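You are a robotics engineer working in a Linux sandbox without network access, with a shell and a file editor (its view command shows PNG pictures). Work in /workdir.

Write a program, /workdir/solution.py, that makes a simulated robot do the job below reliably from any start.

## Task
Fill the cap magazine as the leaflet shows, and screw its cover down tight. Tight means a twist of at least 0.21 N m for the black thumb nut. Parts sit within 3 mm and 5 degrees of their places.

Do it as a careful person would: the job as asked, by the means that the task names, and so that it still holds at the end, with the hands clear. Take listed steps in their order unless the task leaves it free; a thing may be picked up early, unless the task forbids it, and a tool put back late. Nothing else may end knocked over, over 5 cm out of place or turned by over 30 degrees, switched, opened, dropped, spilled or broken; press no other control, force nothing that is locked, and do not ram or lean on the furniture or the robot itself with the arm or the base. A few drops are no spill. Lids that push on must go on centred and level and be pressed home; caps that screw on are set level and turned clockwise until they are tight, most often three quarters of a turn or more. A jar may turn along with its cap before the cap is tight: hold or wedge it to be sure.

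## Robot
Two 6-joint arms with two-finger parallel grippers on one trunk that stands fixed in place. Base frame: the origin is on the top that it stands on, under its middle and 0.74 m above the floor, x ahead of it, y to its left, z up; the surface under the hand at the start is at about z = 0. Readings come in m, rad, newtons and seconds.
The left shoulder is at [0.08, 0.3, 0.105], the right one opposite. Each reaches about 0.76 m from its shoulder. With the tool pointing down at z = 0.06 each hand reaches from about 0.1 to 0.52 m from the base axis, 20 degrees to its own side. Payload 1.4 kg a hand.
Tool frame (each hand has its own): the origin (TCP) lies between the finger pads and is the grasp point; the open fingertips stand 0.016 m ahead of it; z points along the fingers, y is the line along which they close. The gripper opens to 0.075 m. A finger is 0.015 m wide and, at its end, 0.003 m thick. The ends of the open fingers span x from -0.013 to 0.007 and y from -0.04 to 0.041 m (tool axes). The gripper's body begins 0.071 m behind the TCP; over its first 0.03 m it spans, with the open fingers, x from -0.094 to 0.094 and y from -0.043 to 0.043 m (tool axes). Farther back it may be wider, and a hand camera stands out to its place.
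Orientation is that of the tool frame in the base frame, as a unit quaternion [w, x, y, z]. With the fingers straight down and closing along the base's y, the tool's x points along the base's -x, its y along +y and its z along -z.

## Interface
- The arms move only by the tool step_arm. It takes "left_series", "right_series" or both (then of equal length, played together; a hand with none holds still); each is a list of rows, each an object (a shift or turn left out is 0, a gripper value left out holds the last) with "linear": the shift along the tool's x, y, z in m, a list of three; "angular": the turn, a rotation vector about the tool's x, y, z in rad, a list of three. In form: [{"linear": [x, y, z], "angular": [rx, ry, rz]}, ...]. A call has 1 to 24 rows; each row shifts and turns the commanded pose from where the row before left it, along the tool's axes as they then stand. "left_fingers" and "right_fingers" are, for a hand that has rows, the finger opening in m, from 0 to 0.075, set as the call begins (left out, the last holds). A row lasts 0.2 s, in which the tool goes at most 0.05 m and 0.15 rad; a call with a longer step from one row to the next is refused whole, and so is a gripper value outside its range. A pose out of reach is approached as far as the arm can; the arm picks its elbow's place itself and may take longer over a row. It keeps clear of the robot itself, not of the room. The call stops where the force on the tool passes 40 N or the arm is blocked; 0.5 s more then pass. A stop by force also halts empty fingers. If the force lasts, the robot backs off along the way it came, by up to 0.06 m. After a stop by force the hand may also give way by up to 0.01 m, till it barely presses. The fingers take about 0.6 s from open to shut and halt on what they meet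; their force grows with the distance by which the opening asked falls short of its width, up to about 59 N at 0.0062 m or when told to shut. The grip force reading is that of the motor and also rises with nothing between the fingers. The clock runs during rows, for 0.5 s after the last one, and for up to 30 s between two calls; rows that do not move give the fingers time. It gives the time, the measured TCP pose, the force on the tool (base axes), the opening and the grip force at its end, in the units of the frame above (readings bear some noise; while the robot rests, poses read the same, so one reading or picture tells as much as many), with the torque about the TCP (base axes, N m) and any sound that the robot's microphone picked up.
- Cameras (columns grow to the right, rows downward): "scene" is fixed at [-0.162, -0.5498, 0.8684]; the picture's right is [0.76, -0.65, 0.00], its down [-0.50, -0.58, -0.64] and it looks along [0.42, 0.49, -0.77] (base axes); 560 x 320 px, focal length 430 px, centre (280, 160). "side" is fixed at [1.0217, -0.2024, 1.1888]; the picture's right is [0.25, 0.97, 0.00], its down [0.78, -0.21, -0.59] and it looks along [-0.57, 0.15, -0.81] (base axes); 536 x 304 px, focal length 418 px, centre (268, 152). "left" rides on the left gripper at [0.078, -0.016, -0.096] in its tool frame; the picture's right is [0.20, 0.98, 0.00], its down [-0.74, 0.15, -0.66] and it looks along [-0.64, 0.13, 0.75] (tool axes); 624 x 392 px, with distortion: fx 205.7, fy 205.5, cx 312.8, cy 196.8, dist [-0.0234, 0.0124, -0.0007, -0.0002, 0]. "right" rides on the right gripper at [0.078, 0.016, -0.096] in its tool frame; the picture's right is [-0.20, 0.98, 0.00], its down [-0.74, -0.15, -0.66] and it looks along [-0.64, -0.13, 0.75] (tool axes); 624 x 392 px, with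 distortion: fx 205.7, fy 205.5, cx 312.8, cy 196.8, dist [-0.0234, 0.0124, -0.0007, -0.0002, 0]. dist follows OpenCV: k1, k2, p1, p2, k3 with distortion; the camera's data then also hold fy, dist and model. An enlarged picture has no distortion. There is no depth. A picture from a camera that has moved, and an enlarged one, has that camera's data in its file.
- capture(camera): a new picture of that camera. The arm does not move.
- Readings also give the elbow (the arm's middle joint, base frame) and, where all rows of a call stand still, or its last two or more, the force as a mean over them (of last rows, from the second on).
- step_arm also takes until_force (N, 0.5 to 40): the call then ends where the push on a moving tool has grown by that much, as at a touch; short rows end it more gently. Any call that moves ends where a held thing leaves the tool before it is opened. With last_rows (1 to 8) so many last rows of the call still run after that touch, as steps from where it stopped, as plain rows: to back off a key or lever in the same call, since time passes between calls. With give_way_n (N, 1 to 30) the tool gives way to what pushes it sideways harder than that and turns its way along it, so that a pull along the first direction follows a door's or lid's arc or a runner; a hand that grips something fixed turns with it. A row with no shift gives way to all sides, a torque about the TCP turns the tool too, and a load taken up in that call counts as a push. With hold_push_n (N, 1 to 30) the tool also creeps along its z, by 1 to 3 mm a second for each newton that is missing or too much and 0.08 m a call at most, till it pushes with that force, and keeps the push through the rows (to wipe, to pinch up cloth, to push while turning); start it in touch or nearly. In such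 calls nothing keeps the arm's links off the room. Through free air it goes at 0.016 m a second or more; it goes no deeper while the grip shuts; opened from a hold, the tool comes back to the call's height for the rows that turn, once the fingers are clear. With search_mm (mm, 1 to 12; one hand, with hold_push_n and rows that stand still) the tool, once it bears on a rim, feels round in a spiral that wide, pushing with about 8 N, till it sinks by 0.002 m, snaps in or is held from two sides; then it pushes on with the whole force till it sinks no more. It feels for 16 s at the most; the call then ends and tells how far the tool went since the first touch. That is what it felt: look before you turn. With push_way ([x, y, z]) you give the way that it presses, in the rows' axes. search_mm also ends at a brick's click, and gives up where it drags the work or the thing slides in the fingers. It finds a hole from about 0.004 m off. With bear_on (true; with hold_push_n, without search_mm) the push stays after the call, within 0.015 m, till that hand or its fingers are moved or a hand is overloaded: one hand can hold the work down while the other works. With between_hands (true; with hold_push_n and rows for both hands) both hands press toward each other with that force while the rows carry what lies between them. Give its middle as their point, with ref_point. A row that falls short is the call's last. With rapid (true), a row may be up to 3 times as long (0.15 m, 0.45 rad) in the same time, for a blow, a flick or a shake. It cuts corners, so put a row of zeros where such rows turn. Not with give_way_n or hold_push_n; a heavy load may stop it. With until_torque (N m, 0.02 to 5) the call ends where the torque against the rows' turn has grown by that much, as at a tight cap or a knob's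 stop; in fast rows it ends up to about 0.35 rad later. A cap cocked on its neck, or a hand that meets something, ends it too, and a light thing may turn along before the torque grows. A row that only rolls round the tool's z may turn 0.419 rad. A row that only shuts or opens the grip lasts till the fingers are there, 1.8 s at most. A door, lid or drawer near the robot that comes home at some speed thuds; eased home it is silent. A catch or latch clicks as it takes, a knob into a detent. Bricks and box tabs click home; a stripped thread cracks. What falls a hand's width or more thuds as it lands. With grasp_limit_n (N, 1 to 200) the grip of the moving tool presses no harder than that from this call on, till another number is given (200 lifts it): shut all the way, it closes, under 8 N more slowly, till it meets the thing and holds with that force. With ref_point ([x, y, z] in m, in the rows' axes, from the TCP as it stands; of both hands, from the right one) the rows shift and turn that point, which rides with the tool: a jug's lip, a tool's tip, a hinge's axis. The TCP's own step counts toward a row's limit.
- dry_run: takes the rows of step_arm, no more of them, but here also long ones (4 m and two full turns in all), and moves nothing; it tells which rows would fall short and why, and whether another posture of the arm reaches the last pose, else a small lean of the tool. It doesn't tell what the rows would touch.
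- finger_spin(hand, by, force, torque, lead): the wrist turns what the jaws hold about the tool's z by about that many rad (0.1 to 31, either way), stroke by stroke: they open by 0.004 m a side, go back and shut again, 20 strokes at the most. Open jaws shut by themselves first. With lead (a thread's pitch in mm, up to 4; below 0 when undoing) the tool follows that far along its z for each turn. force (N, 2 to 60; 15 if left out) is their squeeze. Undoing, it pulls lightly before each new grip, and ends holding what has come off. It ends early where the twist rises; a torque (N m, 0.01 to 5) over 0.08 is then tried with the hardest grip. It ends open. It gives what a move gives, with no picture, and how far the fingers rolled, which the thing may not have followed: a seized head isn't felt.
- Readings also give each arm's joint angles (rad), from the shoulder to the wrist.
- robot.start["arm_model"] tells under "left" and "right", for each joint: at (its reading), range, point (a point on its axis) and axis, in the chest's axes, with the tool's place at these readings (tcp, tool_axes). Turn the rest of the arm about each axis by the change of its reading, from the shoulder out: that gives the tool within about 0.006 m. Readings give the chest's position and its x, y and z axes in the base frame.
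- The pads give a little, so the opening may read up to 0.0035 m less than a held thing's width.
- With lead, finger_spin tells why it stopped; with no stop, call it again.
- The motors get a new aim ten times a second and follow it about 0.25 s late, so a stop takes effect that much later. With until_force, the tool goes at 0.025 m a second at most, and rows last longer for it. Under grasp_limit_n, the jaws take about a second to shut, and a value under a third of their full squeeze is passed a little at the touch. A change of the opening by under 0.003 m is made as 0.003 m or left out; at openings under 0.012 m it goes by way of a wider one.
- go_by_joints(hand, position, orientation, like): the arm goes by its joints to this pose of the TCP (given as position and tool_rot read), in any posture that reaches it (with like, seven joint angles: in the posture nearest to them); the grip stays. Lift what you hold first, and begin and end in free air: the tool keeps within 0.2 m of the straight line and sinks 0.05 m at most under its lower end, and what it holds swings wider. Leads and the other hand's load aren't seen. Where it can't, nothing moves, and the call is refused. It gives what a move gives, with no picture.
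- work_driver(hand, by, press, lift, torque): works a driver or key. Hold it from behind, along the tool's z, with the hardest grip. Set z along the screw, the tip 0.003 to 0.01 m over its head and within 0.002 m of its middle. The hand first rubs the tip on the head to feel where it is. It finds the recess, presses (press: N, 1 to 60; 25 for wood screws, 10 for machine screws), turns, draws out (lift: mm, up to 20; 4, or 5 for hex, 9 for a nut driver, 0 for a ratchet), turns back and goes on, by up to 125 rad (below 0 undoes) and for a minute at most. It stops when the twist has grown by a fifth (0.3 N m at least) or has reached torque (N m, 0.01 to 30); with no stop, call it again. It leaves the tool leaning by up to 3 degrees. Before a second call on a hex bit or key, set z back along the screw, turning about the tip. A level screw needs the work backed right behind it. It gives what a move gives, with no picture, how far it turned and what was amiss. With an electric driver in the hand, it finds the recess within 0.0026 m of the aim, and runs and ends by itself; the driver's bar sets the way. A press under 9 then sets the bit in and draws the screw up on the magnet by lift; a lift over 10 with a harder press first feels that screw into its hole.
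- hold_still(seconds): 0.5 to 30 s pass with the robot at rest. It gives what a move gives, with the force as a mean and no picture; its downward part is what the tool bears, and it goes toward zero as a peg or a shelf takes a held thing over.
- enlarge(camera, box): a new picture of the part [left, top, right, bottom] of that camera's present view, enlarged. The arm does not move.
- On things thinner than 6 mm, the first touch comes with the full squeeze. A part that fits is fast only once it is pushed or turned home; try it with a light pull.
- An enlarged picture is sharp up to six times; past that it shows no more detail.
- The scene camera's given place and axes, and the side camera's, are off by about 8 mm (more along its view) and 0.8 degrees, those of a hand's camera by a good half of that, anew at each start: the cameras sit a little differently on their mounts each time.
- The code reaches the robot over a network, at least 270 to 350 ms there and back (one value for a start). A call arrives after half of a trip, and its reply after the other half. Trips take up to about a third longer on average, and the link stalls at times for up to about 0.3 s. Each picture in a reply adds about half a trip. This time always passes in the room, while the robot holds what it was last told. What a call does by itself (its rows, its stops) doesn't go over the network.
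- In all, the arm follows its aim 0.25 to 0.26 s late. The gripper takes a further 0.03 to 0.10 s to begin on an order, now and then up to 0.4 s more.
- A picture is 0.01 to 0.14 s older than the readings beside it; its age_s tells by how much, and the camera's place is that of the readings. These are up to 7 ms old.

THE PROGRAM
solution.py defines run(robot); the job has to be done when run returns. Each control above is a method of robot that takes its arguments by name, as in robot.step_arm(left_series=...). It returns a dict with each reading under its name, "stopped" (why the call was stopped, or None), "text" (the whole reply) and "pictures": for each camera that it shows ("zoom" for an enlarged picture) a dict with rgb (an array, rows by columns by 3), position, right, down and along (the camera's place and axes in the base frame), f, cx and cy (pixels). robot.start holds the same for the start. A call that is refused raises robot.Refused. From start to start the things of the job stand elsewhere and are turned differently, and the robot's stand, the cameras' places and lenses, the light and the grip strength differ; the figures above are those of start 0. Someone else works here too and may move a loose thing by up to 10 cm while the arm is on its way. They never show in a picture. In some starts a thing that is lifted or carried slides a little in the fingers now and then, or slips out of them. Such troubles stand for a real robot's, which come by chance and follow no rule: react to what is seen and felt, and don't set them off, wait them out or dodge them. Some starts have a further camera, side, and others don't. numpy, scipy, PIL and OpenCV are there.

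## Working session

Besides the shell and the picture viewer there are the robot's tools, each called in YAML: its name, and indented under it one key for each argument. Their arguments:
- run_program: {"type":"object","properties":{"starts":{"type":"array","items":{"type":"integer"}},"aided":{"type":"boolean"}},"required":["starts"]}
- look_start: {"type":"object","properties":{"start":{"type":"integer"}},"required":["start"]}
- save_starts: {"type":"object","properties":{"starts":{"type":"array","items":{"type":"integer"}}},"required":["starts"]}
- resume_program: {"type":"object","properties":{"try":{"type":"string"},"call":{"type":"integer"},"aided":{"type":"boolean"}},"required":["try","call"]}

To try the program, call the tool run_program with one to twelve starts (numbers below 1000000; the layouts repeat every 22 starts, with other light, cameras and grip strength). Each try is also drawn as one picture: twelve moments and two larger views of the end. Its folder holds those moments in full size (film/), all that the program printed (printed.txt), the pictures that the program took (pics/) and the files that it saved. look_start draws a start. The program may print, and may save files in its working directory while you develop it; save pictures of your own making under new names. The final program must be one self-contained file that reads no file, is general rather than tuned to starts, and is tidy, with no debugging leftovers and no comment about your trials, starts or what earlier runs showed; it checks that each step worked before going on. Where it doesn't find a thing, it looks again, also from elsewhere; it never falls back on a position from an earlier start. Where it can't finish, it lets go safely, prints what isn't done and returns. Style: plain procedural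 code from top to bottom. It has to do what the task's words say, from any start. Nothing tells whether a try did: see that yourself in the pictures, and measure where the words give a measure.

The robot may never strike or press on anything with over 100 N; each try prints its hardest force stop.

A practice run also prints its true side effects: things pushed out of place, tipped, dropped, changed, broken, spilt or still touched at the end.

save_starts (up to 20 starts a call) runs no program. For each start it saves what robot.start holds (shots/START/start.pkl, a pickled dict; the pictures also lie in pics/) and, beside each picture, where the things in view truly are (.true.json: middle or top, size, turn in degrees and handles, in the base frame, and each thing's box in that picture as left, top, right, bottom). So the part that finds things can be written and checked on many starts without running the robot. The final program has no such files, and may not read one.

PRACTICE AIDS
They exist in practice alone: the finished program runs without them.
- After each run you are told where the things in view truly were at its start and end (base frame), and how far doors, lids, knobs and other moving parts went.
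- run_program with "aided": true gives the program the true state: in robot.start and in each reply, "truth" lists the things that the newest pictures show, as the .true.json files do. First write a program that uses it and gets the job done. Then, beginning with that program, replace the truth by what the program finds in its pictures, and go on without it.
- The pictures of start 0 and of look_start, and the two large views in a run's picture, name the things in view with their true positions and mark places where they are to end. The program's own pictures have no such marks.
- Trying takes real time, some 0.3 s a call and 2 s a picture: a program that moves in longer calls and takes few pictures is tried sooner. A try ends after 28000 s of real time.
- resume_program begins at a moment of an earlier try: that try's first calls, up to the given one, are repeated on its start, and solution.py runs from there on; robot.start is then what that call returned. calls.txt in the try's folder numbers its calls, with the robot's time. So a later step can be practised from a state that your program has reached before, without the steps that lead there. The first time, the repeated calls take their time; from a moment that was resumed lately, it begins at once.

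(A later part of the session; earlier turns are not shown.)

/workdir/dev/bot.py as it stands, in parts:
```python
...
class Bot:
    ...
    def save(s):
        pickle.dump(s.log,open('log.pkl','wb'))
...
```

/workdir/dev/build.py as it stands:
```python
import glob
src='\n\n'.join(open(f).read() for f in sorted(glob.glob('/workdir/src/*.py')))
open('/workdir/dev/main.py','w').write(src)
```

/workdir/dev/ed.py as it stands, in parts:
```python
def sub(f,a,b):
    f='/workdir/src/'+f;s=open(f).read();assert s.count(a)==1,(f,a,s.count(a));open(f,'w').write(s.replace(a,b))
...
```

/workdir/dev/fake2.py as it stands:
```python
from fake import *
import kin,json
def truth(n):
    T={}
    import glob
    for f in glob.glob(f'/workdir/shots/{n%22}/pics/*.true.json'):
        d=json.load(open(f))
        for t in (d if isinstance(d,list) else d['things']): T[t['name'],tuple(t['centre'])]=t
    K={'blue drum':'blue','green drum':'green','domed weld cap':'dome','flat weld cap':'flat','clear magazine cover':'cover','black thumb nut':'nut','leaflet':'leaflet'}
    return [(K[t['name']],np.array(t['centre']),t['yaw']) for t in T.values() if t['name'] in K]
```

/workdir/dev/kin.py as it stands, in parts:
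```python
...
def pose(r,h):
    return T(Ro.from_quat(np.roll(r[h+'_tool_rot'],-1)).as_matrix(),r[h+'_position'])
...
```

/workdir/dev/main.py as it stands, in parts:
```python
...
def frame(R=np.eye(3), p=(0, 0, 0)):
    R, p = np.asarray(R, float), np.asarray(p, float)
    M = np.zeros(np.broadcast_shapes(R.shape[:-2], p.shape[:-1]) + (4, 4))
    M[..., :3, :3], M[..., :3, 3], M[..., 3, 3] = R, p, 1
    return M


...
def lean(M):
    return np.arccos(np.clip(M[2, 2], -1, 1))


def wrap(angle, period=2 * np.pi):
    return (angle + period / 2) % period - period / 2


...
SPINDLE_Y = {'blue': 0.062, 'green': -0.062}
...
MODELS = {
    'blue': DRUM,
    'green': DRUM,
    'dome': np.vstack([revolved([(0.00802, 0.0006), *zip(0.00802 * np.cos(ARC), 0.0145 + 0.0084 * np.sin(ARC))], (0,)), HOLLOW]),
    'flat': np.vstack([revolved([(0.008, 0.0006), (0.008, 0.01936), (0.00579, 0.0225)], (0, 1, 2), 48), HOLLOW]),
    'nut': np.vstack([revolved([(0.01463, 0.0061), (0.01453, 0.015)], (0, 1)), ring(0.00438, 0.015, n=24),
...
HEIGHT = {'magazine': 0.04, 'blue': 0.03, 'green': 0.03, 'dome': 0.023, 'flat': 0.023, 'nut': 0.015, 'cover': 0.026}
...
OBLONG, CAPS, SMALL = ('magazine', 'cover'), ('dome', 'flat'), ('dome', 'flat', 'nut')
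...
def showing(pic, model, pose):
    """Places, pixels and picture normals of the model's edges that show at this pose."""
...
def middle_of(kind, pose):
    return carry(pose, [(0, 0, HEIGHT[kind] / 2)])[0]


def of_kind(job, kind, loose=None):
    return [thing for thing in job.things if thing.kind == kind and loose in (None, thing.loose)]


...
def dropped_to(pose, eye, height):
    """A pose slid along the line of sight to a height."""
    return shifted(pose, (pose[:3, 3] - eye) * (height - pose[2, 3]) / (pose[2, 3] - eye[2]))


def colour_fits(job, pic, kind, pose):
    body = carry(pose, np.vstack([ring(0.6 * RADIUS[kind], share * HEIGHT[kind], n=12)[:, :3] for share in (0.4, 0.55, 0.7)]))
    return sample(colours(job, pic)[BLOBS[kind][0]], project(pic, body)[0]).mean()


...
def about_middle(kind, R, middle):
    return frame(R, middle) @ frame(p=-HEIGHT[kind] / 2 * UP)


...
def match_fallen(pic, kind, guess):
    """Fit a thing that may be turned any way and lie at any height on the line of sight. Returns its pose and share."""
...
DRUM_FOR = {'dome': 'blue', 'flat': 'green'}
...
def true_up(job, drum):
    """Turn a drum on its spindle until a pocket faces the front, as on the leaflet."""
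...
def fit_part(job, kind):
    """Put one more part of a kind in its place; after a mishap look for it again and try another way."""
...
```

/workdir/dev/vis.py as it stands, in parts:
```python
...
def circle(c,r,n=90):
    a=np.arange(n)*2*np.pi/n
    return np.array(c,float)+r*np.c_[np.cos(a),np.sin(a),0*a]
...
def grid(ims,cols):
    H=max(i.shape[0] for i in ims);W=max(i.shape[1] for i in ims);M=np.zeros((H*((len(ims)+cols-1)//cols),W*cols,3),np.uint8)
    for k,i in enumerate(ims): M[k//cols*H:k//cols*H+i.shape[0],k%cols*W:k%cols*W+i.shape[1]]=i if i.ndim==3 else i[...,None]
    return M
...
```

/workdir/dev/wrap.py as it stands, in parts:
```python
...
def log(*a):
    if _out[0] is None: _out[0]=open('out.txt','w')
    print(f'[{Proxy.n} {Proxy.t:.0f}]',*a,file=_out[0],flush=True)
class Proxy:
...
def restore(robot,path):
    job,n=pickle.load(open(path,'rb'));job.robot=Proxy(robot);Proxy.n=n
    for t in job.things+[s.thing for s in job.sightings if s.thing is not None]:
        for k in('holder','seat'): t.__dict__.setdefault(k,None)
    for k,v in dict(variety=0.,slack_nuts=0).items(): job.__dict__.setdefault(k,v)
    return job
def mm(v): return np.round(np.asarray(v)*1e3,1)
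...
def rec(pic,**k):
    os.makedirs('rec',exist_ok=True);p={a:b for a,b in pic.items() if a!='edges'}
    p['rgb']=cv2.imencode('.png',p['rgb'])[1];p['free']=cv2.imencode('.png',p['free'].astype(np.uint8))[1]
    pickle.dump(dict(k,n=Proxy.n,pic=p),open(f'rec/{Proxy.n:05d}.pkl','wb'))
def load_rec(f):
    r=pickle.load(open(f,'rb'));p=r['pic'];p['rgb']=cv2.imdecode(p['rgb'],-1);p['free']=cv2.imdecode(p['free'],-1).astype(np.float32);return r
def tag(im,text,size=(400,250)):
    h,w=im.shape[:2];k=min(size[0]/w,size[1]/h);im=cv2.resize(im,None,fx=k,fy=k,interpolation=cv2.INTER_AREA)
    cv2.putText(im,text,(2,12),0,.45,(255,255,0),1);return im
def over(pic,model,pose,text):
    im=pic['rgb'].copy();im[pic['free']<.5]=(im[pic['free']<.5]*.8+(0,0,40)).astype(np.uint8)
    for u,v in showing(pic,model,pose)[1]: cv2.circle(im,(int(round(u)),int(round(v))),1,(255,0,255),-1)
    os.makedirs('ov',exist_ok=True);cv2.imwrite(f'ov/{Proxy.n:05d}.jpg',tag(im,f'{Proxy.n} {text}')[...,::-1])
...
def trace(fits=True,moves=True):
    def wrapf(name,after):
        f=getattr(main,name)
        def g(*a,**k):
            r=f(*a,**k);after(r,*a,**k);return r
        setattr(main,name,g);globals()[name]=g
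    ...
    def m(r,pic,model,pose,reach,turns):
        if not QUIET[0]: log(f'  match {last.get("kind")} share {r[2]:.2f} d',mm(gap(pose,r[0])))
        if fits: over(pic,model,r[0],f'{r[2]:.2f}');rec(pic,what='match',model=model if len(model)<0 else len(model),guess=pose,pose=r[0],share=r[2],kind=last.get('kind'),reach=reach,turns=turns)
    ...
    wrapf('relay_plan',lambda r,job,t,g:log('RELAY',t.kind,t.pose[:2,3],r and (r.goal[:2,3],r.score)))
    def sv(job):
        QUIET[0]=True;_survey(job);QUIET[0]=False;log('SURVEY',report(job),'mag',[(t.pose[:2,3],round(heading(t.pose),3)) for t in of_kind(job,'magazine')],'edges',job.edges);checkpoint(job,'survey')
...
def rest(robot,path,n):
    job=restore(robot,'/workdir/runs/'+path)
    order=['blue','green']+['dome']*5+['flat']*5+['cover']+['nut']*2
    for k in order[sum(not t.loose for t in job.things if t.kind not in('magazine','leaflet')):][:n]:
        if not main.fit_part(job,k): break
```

```bash
cd /workdir && cat src/85_nuts.py src/90_run.py; cat dev/sum.sh dev/res.py dev/show.py; cat solution.py
```

```text
# ---------------------------------------------------------------- screwing

LEAD = 0.00125 / (2 * np.pi)
TWIST_WANTED, TWIST_ENOUGH = 0.33, 0.24


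def stroke(job, arm, nut, grip):
    """The clockwise turns of a nut, a row apart, through which the arm can take it with one grip."""
    yaws = -np.arange(47) * 2 * np.pi / 47
    able = comfort(job, arm, spins(nut, yaws) @ grip, 0.012, GRIPS['nut'][1] + TAKING, []) > 0
    runs = [np.argmin(np.roll(able, -k)) for k in range(47)]
    return yaws[np.argmax(runs)] + yaws[max(max(runs) - 25, 0) // 2:][:min(max(runs), 25)]


def helix(nut, yaws):
    return shifted(spins(nut, yaws), np.outer(LEAD * (yaws - yaws[0]), UP))


def follow(job, arm, tools, **options):
    """Move as along the tool poses, the first of which stands for the present one."""
    path = tool_at(arm.hand, readings_for(arm, tools))
    offset = gap(path[0], arm.aim)
    return send(job, arm, [nudged(M, offset) for M in path[1:]], **options)


def twist(job, arm):
    return job.reply[arm.hand + '_wrist_torque'][2]


def catch_thread(job, arm, goal):
    """Press the nut onto its stud and turn it. Returns whether it then withstands a light pull."""
    grip = inv(arm.load.pose)
    yaws = stroke(job, arm, goal, grip)
    settle(job, arm, shifted(spins(goal, yaws[0]), (ENTRY['nut'] + 0.004) * UP) @ grip)
    shift_to(job, arm, shifted(spins(goal, yaws[0]), (ENTRY['nut'] - 0.0045) * UP) @ grip)
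    follow(job, arm, helix(shifted(goal, ENTRY['nut'] * UP), yaws) @ grip, until_torque=0.3)
    aim, height = arm.aim, tool_pose(arm)[2, 3]
    send(job, arm, line(aim, shifted(aim, 0.016 * UP), 0.005))
    caught = tool_pose(arm)[2, 3] < height + 0.004
    if caught:
        send(job, arm, line(arm.aim, shifted(aim, 0.004 * UP)))
    return caught


def regrip(job, arm, nut, grip, yaws):
    """Open the fingers, turn back to the start of the stroke and grip again."""
    set_fingers(job, arm, GRIPS['nut'][1] + 0.014)
    tools = spins(nut, yaws) @ grip
    back = tools[np.argmin(norm(gap(tool_pose(arm), tools), axis=1))::-1]
    follow(job, arm, back)
    settle(job, arm, tools[0])
    set_fingers(job, arm, 0.0)


def wind_up(job, arm, nut, grip, start, idle):
    """Turn the seated nut on slowly. Returns the most twist that it bore, beyond that of idle turning."""
    most = 0.0
    for k in range(10):
        follow(job, arm, spins(nut, start - 0.045 * (k + np.array([0, 0.33, 0.67, 1, 1, 1]))) @ grip)
        most = max(most, twist(job, arm) - idle)
        if most > TWIST_WANTED:
            break
    follow(job, arm, spins(nut, start - 0.045 * (k + np.array([1, 0.5, 0]))) @ grip)
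    return most


def screw_down(job, arm, goal):
    """Turn a nut that has caught its thread, stroke by stroke. Returns whether it got tight."""
    grips = [grip_of('nut', tilt) for tilt in TILTS[:3]]
    grip = max(grips, key=lambda g: len(stroke(job, arm, goal, g)) + 30 * lean(g))
    yaws = stroke(job, arm, goal, grip)
    height, idle, seated = ENTRY['nut'] - 0.0016, [], False
    for _ in range(30):
        nut = shifted(goal, max(height, 0) * UP)
        regrip(job, arm, nut, grip, yaws)
        if seated and wind_up(job, arm, nut, grip, yaws[0], np.median(idle or [0.1])) > TWIST_ENOUGH:
            return True
        if seated:
            regrip(job, arm, nut, grip, yaws)
        seated = not follow(job, arm, helix(nut, yaws) @ grip, until_torque=0.3)
        if not seated:
            idle.append(twist(job, arm))
            seated = idle[-1] > np.median(idle) + 0.12
        height -= LEAD * (yaws[0] - yaws[-1])
    return False
# ---------------------------------------------------------------- the job

NAMES = {'blue': 'blue drum', 'green': 'green drum', 'dome': 'domed cap', 'flat': 'flat cap', 'cover': 'cover', 'nut': 'thumb nut'}


def new_job(robot):
    arms = [SimpleNamespace(hand=hand, error=ERROR_MEAN, load=None, lens=robot.start['pictures'][hand]) for hand in SIDE]
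    job = SimpleNamespace(robot=robot, arms=arms, things=[], sightings=[], clutter=None, random=np.random.default_rng(0),
                          overviews=[], dismissed=[], missed=[], phantoms=[], wood=[125, 0.28, 0.42], variety=0.0, slack_nuts=0)
    note(job, robot.start)
    for arm in arms:
        arm.aim = tool_at(arm.hand, arm.q)
        pic = dict(arm.lens, hand=arm.hand, q=arm.q, pose=true_camera(arm.hand, arm.q, arm.error))
        blank_hand(pic, tool_pose(arm), arm.opening)
        job.overviews.append(pic)
    chart(job)
    return job


def place(job, arm, holder, seat):
    """Put the load into a seat and let go. Returns whether it sits there."""
    kind = arm.load.kind
    for attempt in range(4):
        if kind == 'nut':
            seat = spins(seat, stroke(job, arm, spun(holder) @ seat, inv(arm.load.pose))[0])
        elif kind in CAPS:
            seat = spins(seat, YAWS[leaving_comfort(job, arm, kind, spins(spun(holder) @ seat, YAWS) @ inv(arm.load.pose), []).argmax()])
        goal = line_up(job, arm, holder, seat)
        if goal is None:
            break
        if catch_thread(job, arm, goal) if kind == 'nut' else push_home(job, arm, goal, feel=attempt > 0):
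            if kind == 'nut' and not screw_down(job, arm, goal):
                job.slack_nuts += 1
            let_go(job, arm)
            return check_seated(job, arm, kind, holder, seat)
        shift_to(job, arm, shifted(goal, RISE[kind] * UP) @ inv(arm.load.pose))
    return False


def askew(job, drum):
    return wrap(drum.spin - heading(of_kind(job, 'magazine')[0].pose) - np.pi, 2 * np.pi / 5)


def true_up(job, drum):
    """Turn a drum on its spindle until a pocket faces the front, as on the leaflet."""
    for _ in range(3):
        plan = abs(askew(job, drum)) > 0.035 and best_plan(job, drum, [spun(drum)])
        if plan and grasp(job, plan):
            settle(job, plan.arm, spins(load_pose(plan.arm), -askew(job, drum)) @ inv(plan.arm.load.pose))
            let_go(job, plan.arm)
            sight_holder(job, plan.arm, drum, None, 0.005)


def set_down(job, arm, spot):
    """Leave the load on the table."""
    kind = arm.load.kind
    if hover_at(job, arm, spot @ inv(arm.load.pose), HOVER):
        if sight_load(job, arm):
            settle(job, arm, shifted(spot, 0.008 * UP) @ inv(arm.load.pose))
        push_home(job, arm, spot)
        if lean(spot) < 0.05:
            job.things.append(new_thing(kind, upright(*load_pose(arm)[:2, 3], 0, heading(load_pose(arm)))))
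        let_go(job, arm)


def empty_hand(job, arm):
    """Put aside whatever the hand still holds."""
    for k in range(0, 96, 12):
        if arm.load is None or arm.opening < 0.004:
            arm.load = None
            return
        spots = free_spots(job, arm.load.kind, tool_pose(arm)[:3, 3])[k:k + 24:4]
        spot = parking(job, arm, arm.load.kind, inv(arm.load.pose), spots)[1] if len(spots) else None
        if spot is not None:
            set_down(job, arm, spot)


def next_plan(job, kind, goals):
    """A plan for a loose part, a fallen or hard one first, and whether it leads straight to a goal."""
    loose = of_kind(job, kind, True)
    for parts in ([part for part in loose if part.fallen], [part for part in loose if not part.fallen]):
        plans = list(filter(None, (best_plan(job, part, goals) for part in parts if not toppled(part))))
        if plans:
            return min(plans, key=lambda plan: plan.score), True
        for part in parts:
            plan = tipping_plan(job, part) if toppled(part) else relay_plan(job, part, goals)
            if plan:
                return plan, False
    return None, False


def fell_home(job, kind, holder, seats):
    """Whether a part that slipped from the fingers has dropped right into a seat."""
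    for part, seat in product(of_kind(job, kind, True), seats):
        step = gap(spun(holder) @ seat, part.pose)
        if kind != 'nut' and norm(step[:3]) < 0.007 and lean(part.pose) < 0.15:
            forget(job, part)
            arm = min(job.arms, key=lambda arm: norm(tool_pose(arm)[:3, 3] - part.pose[:3, 3]))
            if check_seated(job, arm, kind, holder, spins(seat, 0 if kind not in SPINDLE_Y else wrap(step[5], 2 * np.pi / 5))):
                return True
            job.things.append(part)
    return False


def fit_part(job, kind):
    """Put one more part of a kind in its place; after a mishap look for it again and try another way."""
    holder, seats = seats_for(job, kind)
    last_place = holder.pose[:3, 3]
    for attempt in range(12):
        job.variety = min(0.2 * attempt, 0.8)
        if attempt or not of_kind(job, kind, True):
            find_again(job, kind, last_place)
        if fell_home(job, kind, holder, seats):
            return True
        plan, direct = next_plan(job, kind, spun(holder) @ seats)
        if plan is None:
            return False
        arm = plan.arm
        if pick(job, plan):
            if direct and place(job, arm, holder, inv(spun(holder)) @ plan.goal):
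                return True
            if not direct and not toppled(plan.thing):
                set_down(job, arm, plan.goal)
        empty_hand(job, arm)
        last_place = tool_pose(arm)[:3, 3]
        if arm.load is not None:
            return False
    return False


def run(robot):
    job = new_job(robot)
    to_do = ['blue', 'green'] + ['dome'] * 5 + ['flat'] * 5 + ['cover'] + ['nut'] * 2
    try:
        survey(job)
        while to_do and of_kind(job, 'magazine') and fit_part(job, to_do[0]):
            kind = to_do.pop(0)
            if kind in (*SPINDLE_Y, *CAPS):
                true_up(job, of_kind(job, DRUM_FOR.get(kind, kind), False)[0])
    except robot.Refused as refusal:
        print('The robot refused a call:', refusal)
    for arm in job.arms:
        empty_hand(job, arm)
        park(job, arm)
    if to_do:
        print('Not done, still to be put in place:', ', '.join(NAMES[kind] for kind in to_do))
    if job.slack_nuts:
        print('Not done:', job.slack_nuts, 'thumb nut(s) did not get tight.')
    if not to_do and not job.slack_nuts:
        print('The magazine is filled and its cover is screwed down tight.')
for d in /workdir/runs/$1*; do echo "== $(basename $d) $(tail -1 $d/out.txt | cut -c1-40)"; grep -E "SURVEY" $d/out.txt | sed 's/SURVEY.*|/SURVEY/;s/mag .*//' ; grep -E "SOUND|CRASH|Error|False|FAILED|press|RELAY|FIND|None|TRUE_UP|wind_up|STOP" $d/out.txt | grep -vE "torque grew|follow False|it sank" | sed 's/np.float64//g;s/array//g;s/  */ /g'| cut -c1-${2:-130} | head -${3:-16}; done
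import sys
open('/workdir/solution.py','w').write(f"""import sys;sys.path.insert(0,'/workdir/dev')
import wrap;wrap.trace(moves=False)
from wrap import *
def run(robot):
  guarded(rest,robot,'{sys.argv[1]}/ck_{sys.argv[2]}.pkl',{sys.argv[3] if len(sys.argv)>3 else 99})
""")
import pickle;sys.path.insert(0,'/workdir/dev');print('call',pickle.load(open(f'/workdir/runs/{sys.argv[1]}/ck_{sys.argv[2]}.pkl','rb'))[1])
import sys,glob,cv2;sys.path.insert(0,'/workdir/dev');import vis
run=glob.glob(f'/workdir/runs/{sys.argv[1]}*')[0];want=set()
for a in sys.argv[2:]:
    lo,_,hi=a.partition('-');want|=set(range(int(lo),int(hi or lo)+1))
fs=[f for f in sorted(glob.glob(run+'/ov/*.jpg')) if int(f[-9:-4]) in want][-20:]
vis.save(vis.grid([cv2.imread(f)[...,::-1] for f in fs],4),'/tmp/m.png')
import sys;sys.path.insert(0,'/workdir/dev')
import wrap;wrap.trace(moves=False,fits=False)
from wrap import *
K={'blue drum':'blue','green drum':'green','domed weld cap':'dome','flat weld cap':'flat','clear magazine cover':'cover','black thumb nut':'nut'}
def exp(robot):
    job=new_job(robot);main.survey(job);rng=np.random.default_rng(START)
    for k in('blue','green'): main.fit_part(job,k)
    order=['dome','flat','nut']*2+['dome','flat']*3+['cover']
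    done=[]
    for kind in order:
        holder,seats=seats_for(job,kind);goals=spun(holder)@seats
        plan=next(filter(None,(best_plan(job,p,goals) for p in of_kind(job,kind,True))),None)
        if plan is None: continue
        arm=plan.arm
        if not main.pick(job,plan): continue
        corners=route(job,arm,readings_for(arm,shifted(plan.goal@plan.grip,RISE[kind]*UP)),0.015)
        if corners is not None:
            Q=np.vstack([a+np.outer(eased(int(stretch(a,b)/.03)+2),b-a) for a,b in zip(corners,corners[1:])]);poses=list(tool_at(arm.hand,Q))
            c=int(rng.integers(1,len(poses)+1))
            send(job,arm,poses[:c])
        at=load_pose(arm)[:3,3];set_fingers(job,arm,0.07);arm.load=None
        robot.hold_still(seconds=2)
        x,y,_=at-shoulder(arm.hand);swing,radius=np.arctan2(y,x)*SIDE[arm.hand],np.hypot(x,y)
        shift_to(job,arm,shifted(tool_pose(arm),.03*UP))
        for i,(aside,back,roll) in enumerate(((0,0.08,0.4),(0.2,0.02,-0.6))):
            if not travel(job,arm,viewpoint(arm,(swing+aside,np.clip(radius-back,.17,.37),.15,roll,.15*(radius>.4))),0.0): continue
            n0=Proxy.n;rp=robot.capture(camera=arm.hand);T=rp['truth'];T=T if isinstance(T,list) else T['things']
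            T=[t for t in T if K.get(t['name'])==kind]
            pic=picture(job,arm);rec(pic,what='over',kind=kind,truth=T,at=at,error=arm.error)
            T=[t for t in T if not any(norm(np.array(t['centre'][:2])-o.pose[:2,3])<.025 for o in of_kind(job,kind,True)) and not any(norm(np.array(t['centre'])-d)<.004 for d in done)]
            if not T: log('DROP',kind,at,'unseen');continue
            t=min(T,key=lambda t:norm(t['centre']-at));log('DROP',kind,at,'->',t['centre'],t.get('size'),t['yaw'])
            off=np.r_[np.median([o.pose[:2,3]-x[1][:2] for o in job.things for x in truth(START) if o.loose and x[0]==o.kind and norm(o.pose[:2,3]-x[1][:2])<.025] or [[0,0]],0),0]
            p=close_up(job,arm,t['centre']+off,RADIUS[kind]+.025)
            if p is not None: rec(p,what='close',kind=kind,truth=t,off=off,error=arm.error)
        if T: done.append(np.array(t['centre']))
    checkpoint(job,'drops')
def run(robot): guarded(exp,Proxy(robot))
```

```bash
cd /workdir && python3 - <<'E'
import sys;sys.path.insert(0,'dev')
from ed import *
sub('dev/wrap.py',"job,n=pickle.load(open(path,'rb'));job.robot=Proxy(robot);Proxy.n=n","job,n=pickle.load(open(path,'rb'));job.robot=robot and Proxy(robot);Proxy.n=n")
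sub('dev/wrap.py',"for k in('holder','seat'): t.__dict__.setdefault(k,None)","for k in('holder','seat','fallen'): t.__dict__.setdefault(k,None)")
sub('dev/wrap.py',"dict(variety=0.,slack_nuts=0)","dict(variety=0.,slack_nuts=0,missed=[],phantoms=[])")
E
cat dev/ed.py; python3 dev/build.py; ls runs/028_start0; for s in 0 5; do (OMP_NUM_THREADS=1 timeout 500 python3 /tmp/t.py $s > /tmp/o$s.txt 2>&1 &) ; done; sleep 100; cat /tmp/o0.txt; echo; cat /tmp/o5.txt
```

```text
def sub(f,a,b):
    f='/workdir/src/'+f;s=open(f).read();assert s.count(a)==1,(f,a,s.count(a));open(f,'w').write(s.replace(a,b))
def redef(f,name,new):
    f='/workdir/src/'+f;s=open(f).read();a=s.index('def '+name+'(');b=s.find('\n\n\n',a);b=len(s) if b<0 else b
    open(f,'w').write(s[:a]+new.strip('\n')+(s[b:] if b<len(s) else '\n'))
calls.txt
ck_1.pkl
ck_2.pkl
ck_drops.pkl
ck_survey.pkl
film
film.png
out.txt
pics
printed.txt
rec
solution.py
Traceback (most recent call last):
  File "/tmp/t.py", line 5, in <module>
    job=restore(None,f'/workdir/runs/028_start{s}/ck_2.pkl');job.things=[t for t in job.things if not(t.loose and t.kind in SMALL)]
  File "/workdir/dev/wrap.py", line 37, in restore
    job,n=pickle.load(open(path,'rb'));job.robot=Proxy(robot);Proxy.n=n
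                                                 ~~~~~^^^^^^^
  File "/workdir/dev/wrap.py", line 18, in __init__
    def __init__(s,r): s.r=r;s.start=r.start;s.Refused=r.Refused
                                     ^^^^^^^
AttributeError: 'NoneType' object has no attribute 'start'

Traceback (most recent call last):
  File "/tmp/t.py", line 5, in <module>
    job=restore(None,f'/workdir/runs/028_start{s}/ck_2.pkl');job.things=[t for t in job.things if not(t.loose and t.kind in SMALL)]
  File "/workdir/dev/wrap.py", line 37, in restore
    job,n=pickle.load(open(path,'rb'));job.robot=Proxy(robot);Proxy.n=n
                                                 ~~~~~^^^^^^^
  File "/workdir/dev/wrap.py", line 18, in __init__
    def __init__(s,r): s.r=r;s.start=r.start;s.Refused=r.Refused
                                     ^^^^^^^
AttributeError: 'NoneType' object has no attribute 'start'Traceback (most recent call last):
  File "<stdin>", line 3, in <module>
  File "/workdir/dev/ed.py", line 2, in sub
    f='/workdir/src/'+f;s=open(f).read();assert s.count(a)==1,(f,a,s.count(a));open(f,'w').write(s.replace(a,b))
                          ~~~~^^^
FileNotFoundError: [Errno 2] No such file or directory: '/workdir/src/dev/wrap.py'
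```

```bash
cd /workdir && python3 - <<'E'
import sys;sys.path.insert(0,'dev')
from ed import *
W='../dev/wrap.py'
sub(W,"job,n=pickle.load(open(path,'rb'));job.robot=Proxy(robot);Proxy.n=n","job,n=pickle.load(open(path,'rb'));job.robot=robot and Proxy(robot);Proxy.n=n")
sub(W,"for k in('holder','seat'): t.__dict__.setdefault(k,None)","for k in('holder','seat','fallen'): t.__dict__.setdefault(k,None)")
sub(W,"dict(variety=0.,slack_nuts=0)","dict(variety=0.,slack_nuts=0,missed=[],phantoms=[])")
sub(W,"    def sv(job):","""    def inf(r,job,arm,kind,guess,*a):
        log('  fallen',kind,'guess',middle_of(kind,guess),'->',None if r is None else (middle_of(kind,r),round(np.degrees(lean(r)))),'share',round(last.get('fshare',-1),2))
        if last.get('pic') is not None: over(last['pic'],MODELS[kind],last['fpose'],f"fallen {last['fshare']:.2f}");rec(last['pic'],what='fallen',kind=kind,guess=guess,pose=r)
    wrapf('match_fallen',lambda r,*a:last.update(fpose=r[0],fshare=r[1]))
    wrapf('inspect_fallen',inf)
    wrapf('tipping_plan',lambda r,job,t:log('TIPPING',t.kind,t.pose[:3,3],t.pose[:3,2],r and (r.arm.hand,r.goal[:3,3],round(np.degrees(lean(r.goal))),round(r.score,2))))
    wrapf('fell_home',lambda r,*a:r and log('FELL HOME'))
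    def sv(job):""")
sub(W,"        if not main.fit_part(job,k): break","        if not main.fit_part(job,k): break\n        if k in(*SPINDLE_Y,*CAPS): main.true_up(job,of_kind(job,DRUM_FOR.get(k,k),False)[0])")
E
python3 dev/build.py; for s in 0 5; do (OMP_NUM_THREADS=1 timeout 500 python3 /tmp/t.py $s > /tmp/o$s.txt 2>&1 ) & done; wait; cat /tmp/o0.txt; echo; cat /tmp/o5.txt
```

```text
0/366 f8 #1 L90 dz-0 | 0/370 f8 NONE | 0/415 d8 #0 L90 dz-0 | 0/419 d8 #0 L90 dz-0 | 0/530 d8 #0 L90 dz-0 | 0/534 d8 #0 L90 dz-0 | 0/555 f11 #0 L180 dz1 | 0/559 f11 #1 L180 dz1 | 0/581 d15 #0 L0 dz-1 | 0/602 f50 #0 L51 dz1 | 0/606 f50 NOBLOB | 0/629 c36 #0 L29 dz-0 | 0/633 c36 NONE | 
5/322 d50 #0 L29 dz4 | 5/326 d50 #0 L72 dz2 | 5/346 f55 NOBLOB | 5/389 d55 #1 L0 dz0 | 5/393 d55 #1 L2 dz1 | 5/410 f8 NONE | 5/414 f8 #0 L90 dz-0 | 5/463 d8 #1 L90 dz-0 | 5/467 d8 #0 L90 dz-0 | 5/484 f8 #0 L90 dz-0 | 5/488 f8 NONE | 5/511 d50 #0 L71 dz1 | 5/515 d50 #0 L52 dz2 | 5/560 d7 #1 L90 dz1 | 5/583 f21 #0 L0 dz1 | 5/587 f21 #0 L0 dz1 | 5/613 c13 NOBLOB | 
```

```bash
cd /workdir && cat > /tmp/t2.py <<'E'
import sys;sys.path.insert(0,'/workdir/dev')
from wrap import *
import glob,time
ims=[]
for a in sys.argv[1:]:
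    s,n=map(int,a.split('/'))
    job=restore(None,f'/workdir/runs/028_start{s}/ck_2.pkl');job.things=[t for t in job.things if not(t.loose and t.kind in SMALL)]
    r=load_rec(f'/workdir/runs/028_start{s}/rec/{n:05d}.pkl');t=r['truth'];c=np.array(t['centre'])+r['off'];kind=r['kind'];pic=r['pic']
    t0=time.time();pose,share=match_fallen(pic,kind,about_middle(kind,np.eye(3),dropped_to(frame(p=c),pic['pose'][:3,3],HEIGHT[kind]/2)[:3,3]))
    print(a,kind,round(share,2),round(np.degrees(lean(pose))),mm(middle_of(kind,pose)-c),round(time.time()-t0,1),'col',round(float(colour_fits(job,pic,kind,pose)),2) if kind in SMALL else '')
    im=pic['rgb'].copy()
    for u,v in showing(pic,MODELS[kind],pose)[1]: cv2.circle(im,(int(round(u)),int(round(v))),1,(255,0,255),-1)
    ims.append(tag(im,f'{a} {share:.2f}'))
vis.save(vis.grid(ims,4),'/tmp/m.png')
E
OMP_NUM_THREADS=1 timeout 500 python3 /tmp/t2.py 0/370 0/602 0/606 0/633 5/322 5/326 5/346 5/410 5/488 5/511 5/515 5/613
```

```text
0/370 flat 0.61 92 [-1.1 -1.   8.4] 0.9 col 1.0
0/602 flat 0.98 51 [ 2.5 -4.1  1.1] 0.9 col 0.5
0/606 flat 0.95 52 [ 3.8 -4.4  0.8] 0.9 col 0.92
0/633 cover 0.7 27 [7.8 8.5 1.4] 0.8 col 
5/322 dome 0.86 72 [-1.9  1.   2.1] 0.9 col 1.0
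5/326 dome 0.93 45 [0.2 1.1 0.3] 0.9 col 0.53
5/346 flat 0.97 0 [ 0.4 -2.7  1.3] 0.9 col 1.0
5/410 flat 0.61 81 [0.8 1.9 1. ] 0.9 col 1.0
5/488 flat 0.91 90 [ 1.5 -3.4  1.1] 0.9 col 1.0
5/511 dome 0.69 74 [1.6 0.1 0.4] 0.9 col 1.0
5/515 dome 0.72 59 [ 1.8  0.6 -0.4] 0.9 col 0.83
5/613 cover 0.86 0 [-6.9  2.8  0.6] 0.8 col 
```

View /tmp/m.png

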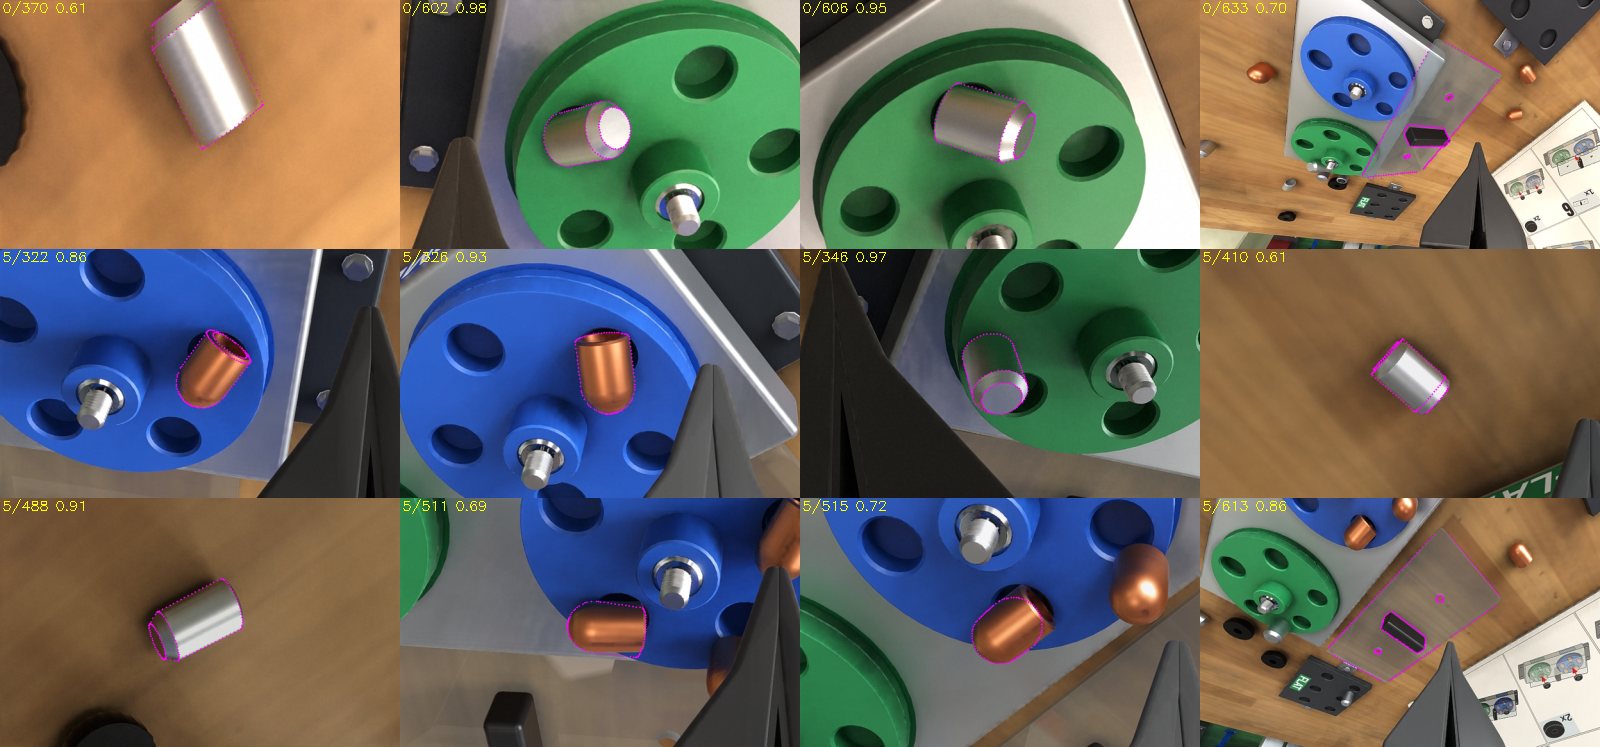

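```bash
cd /workdir && python3 dev/build.py && cp dev/full.py solution.py && python3 -m pyflakes dev/main.py 2>&1 | head
```

```text
python3.13: No module named pyflakes
```

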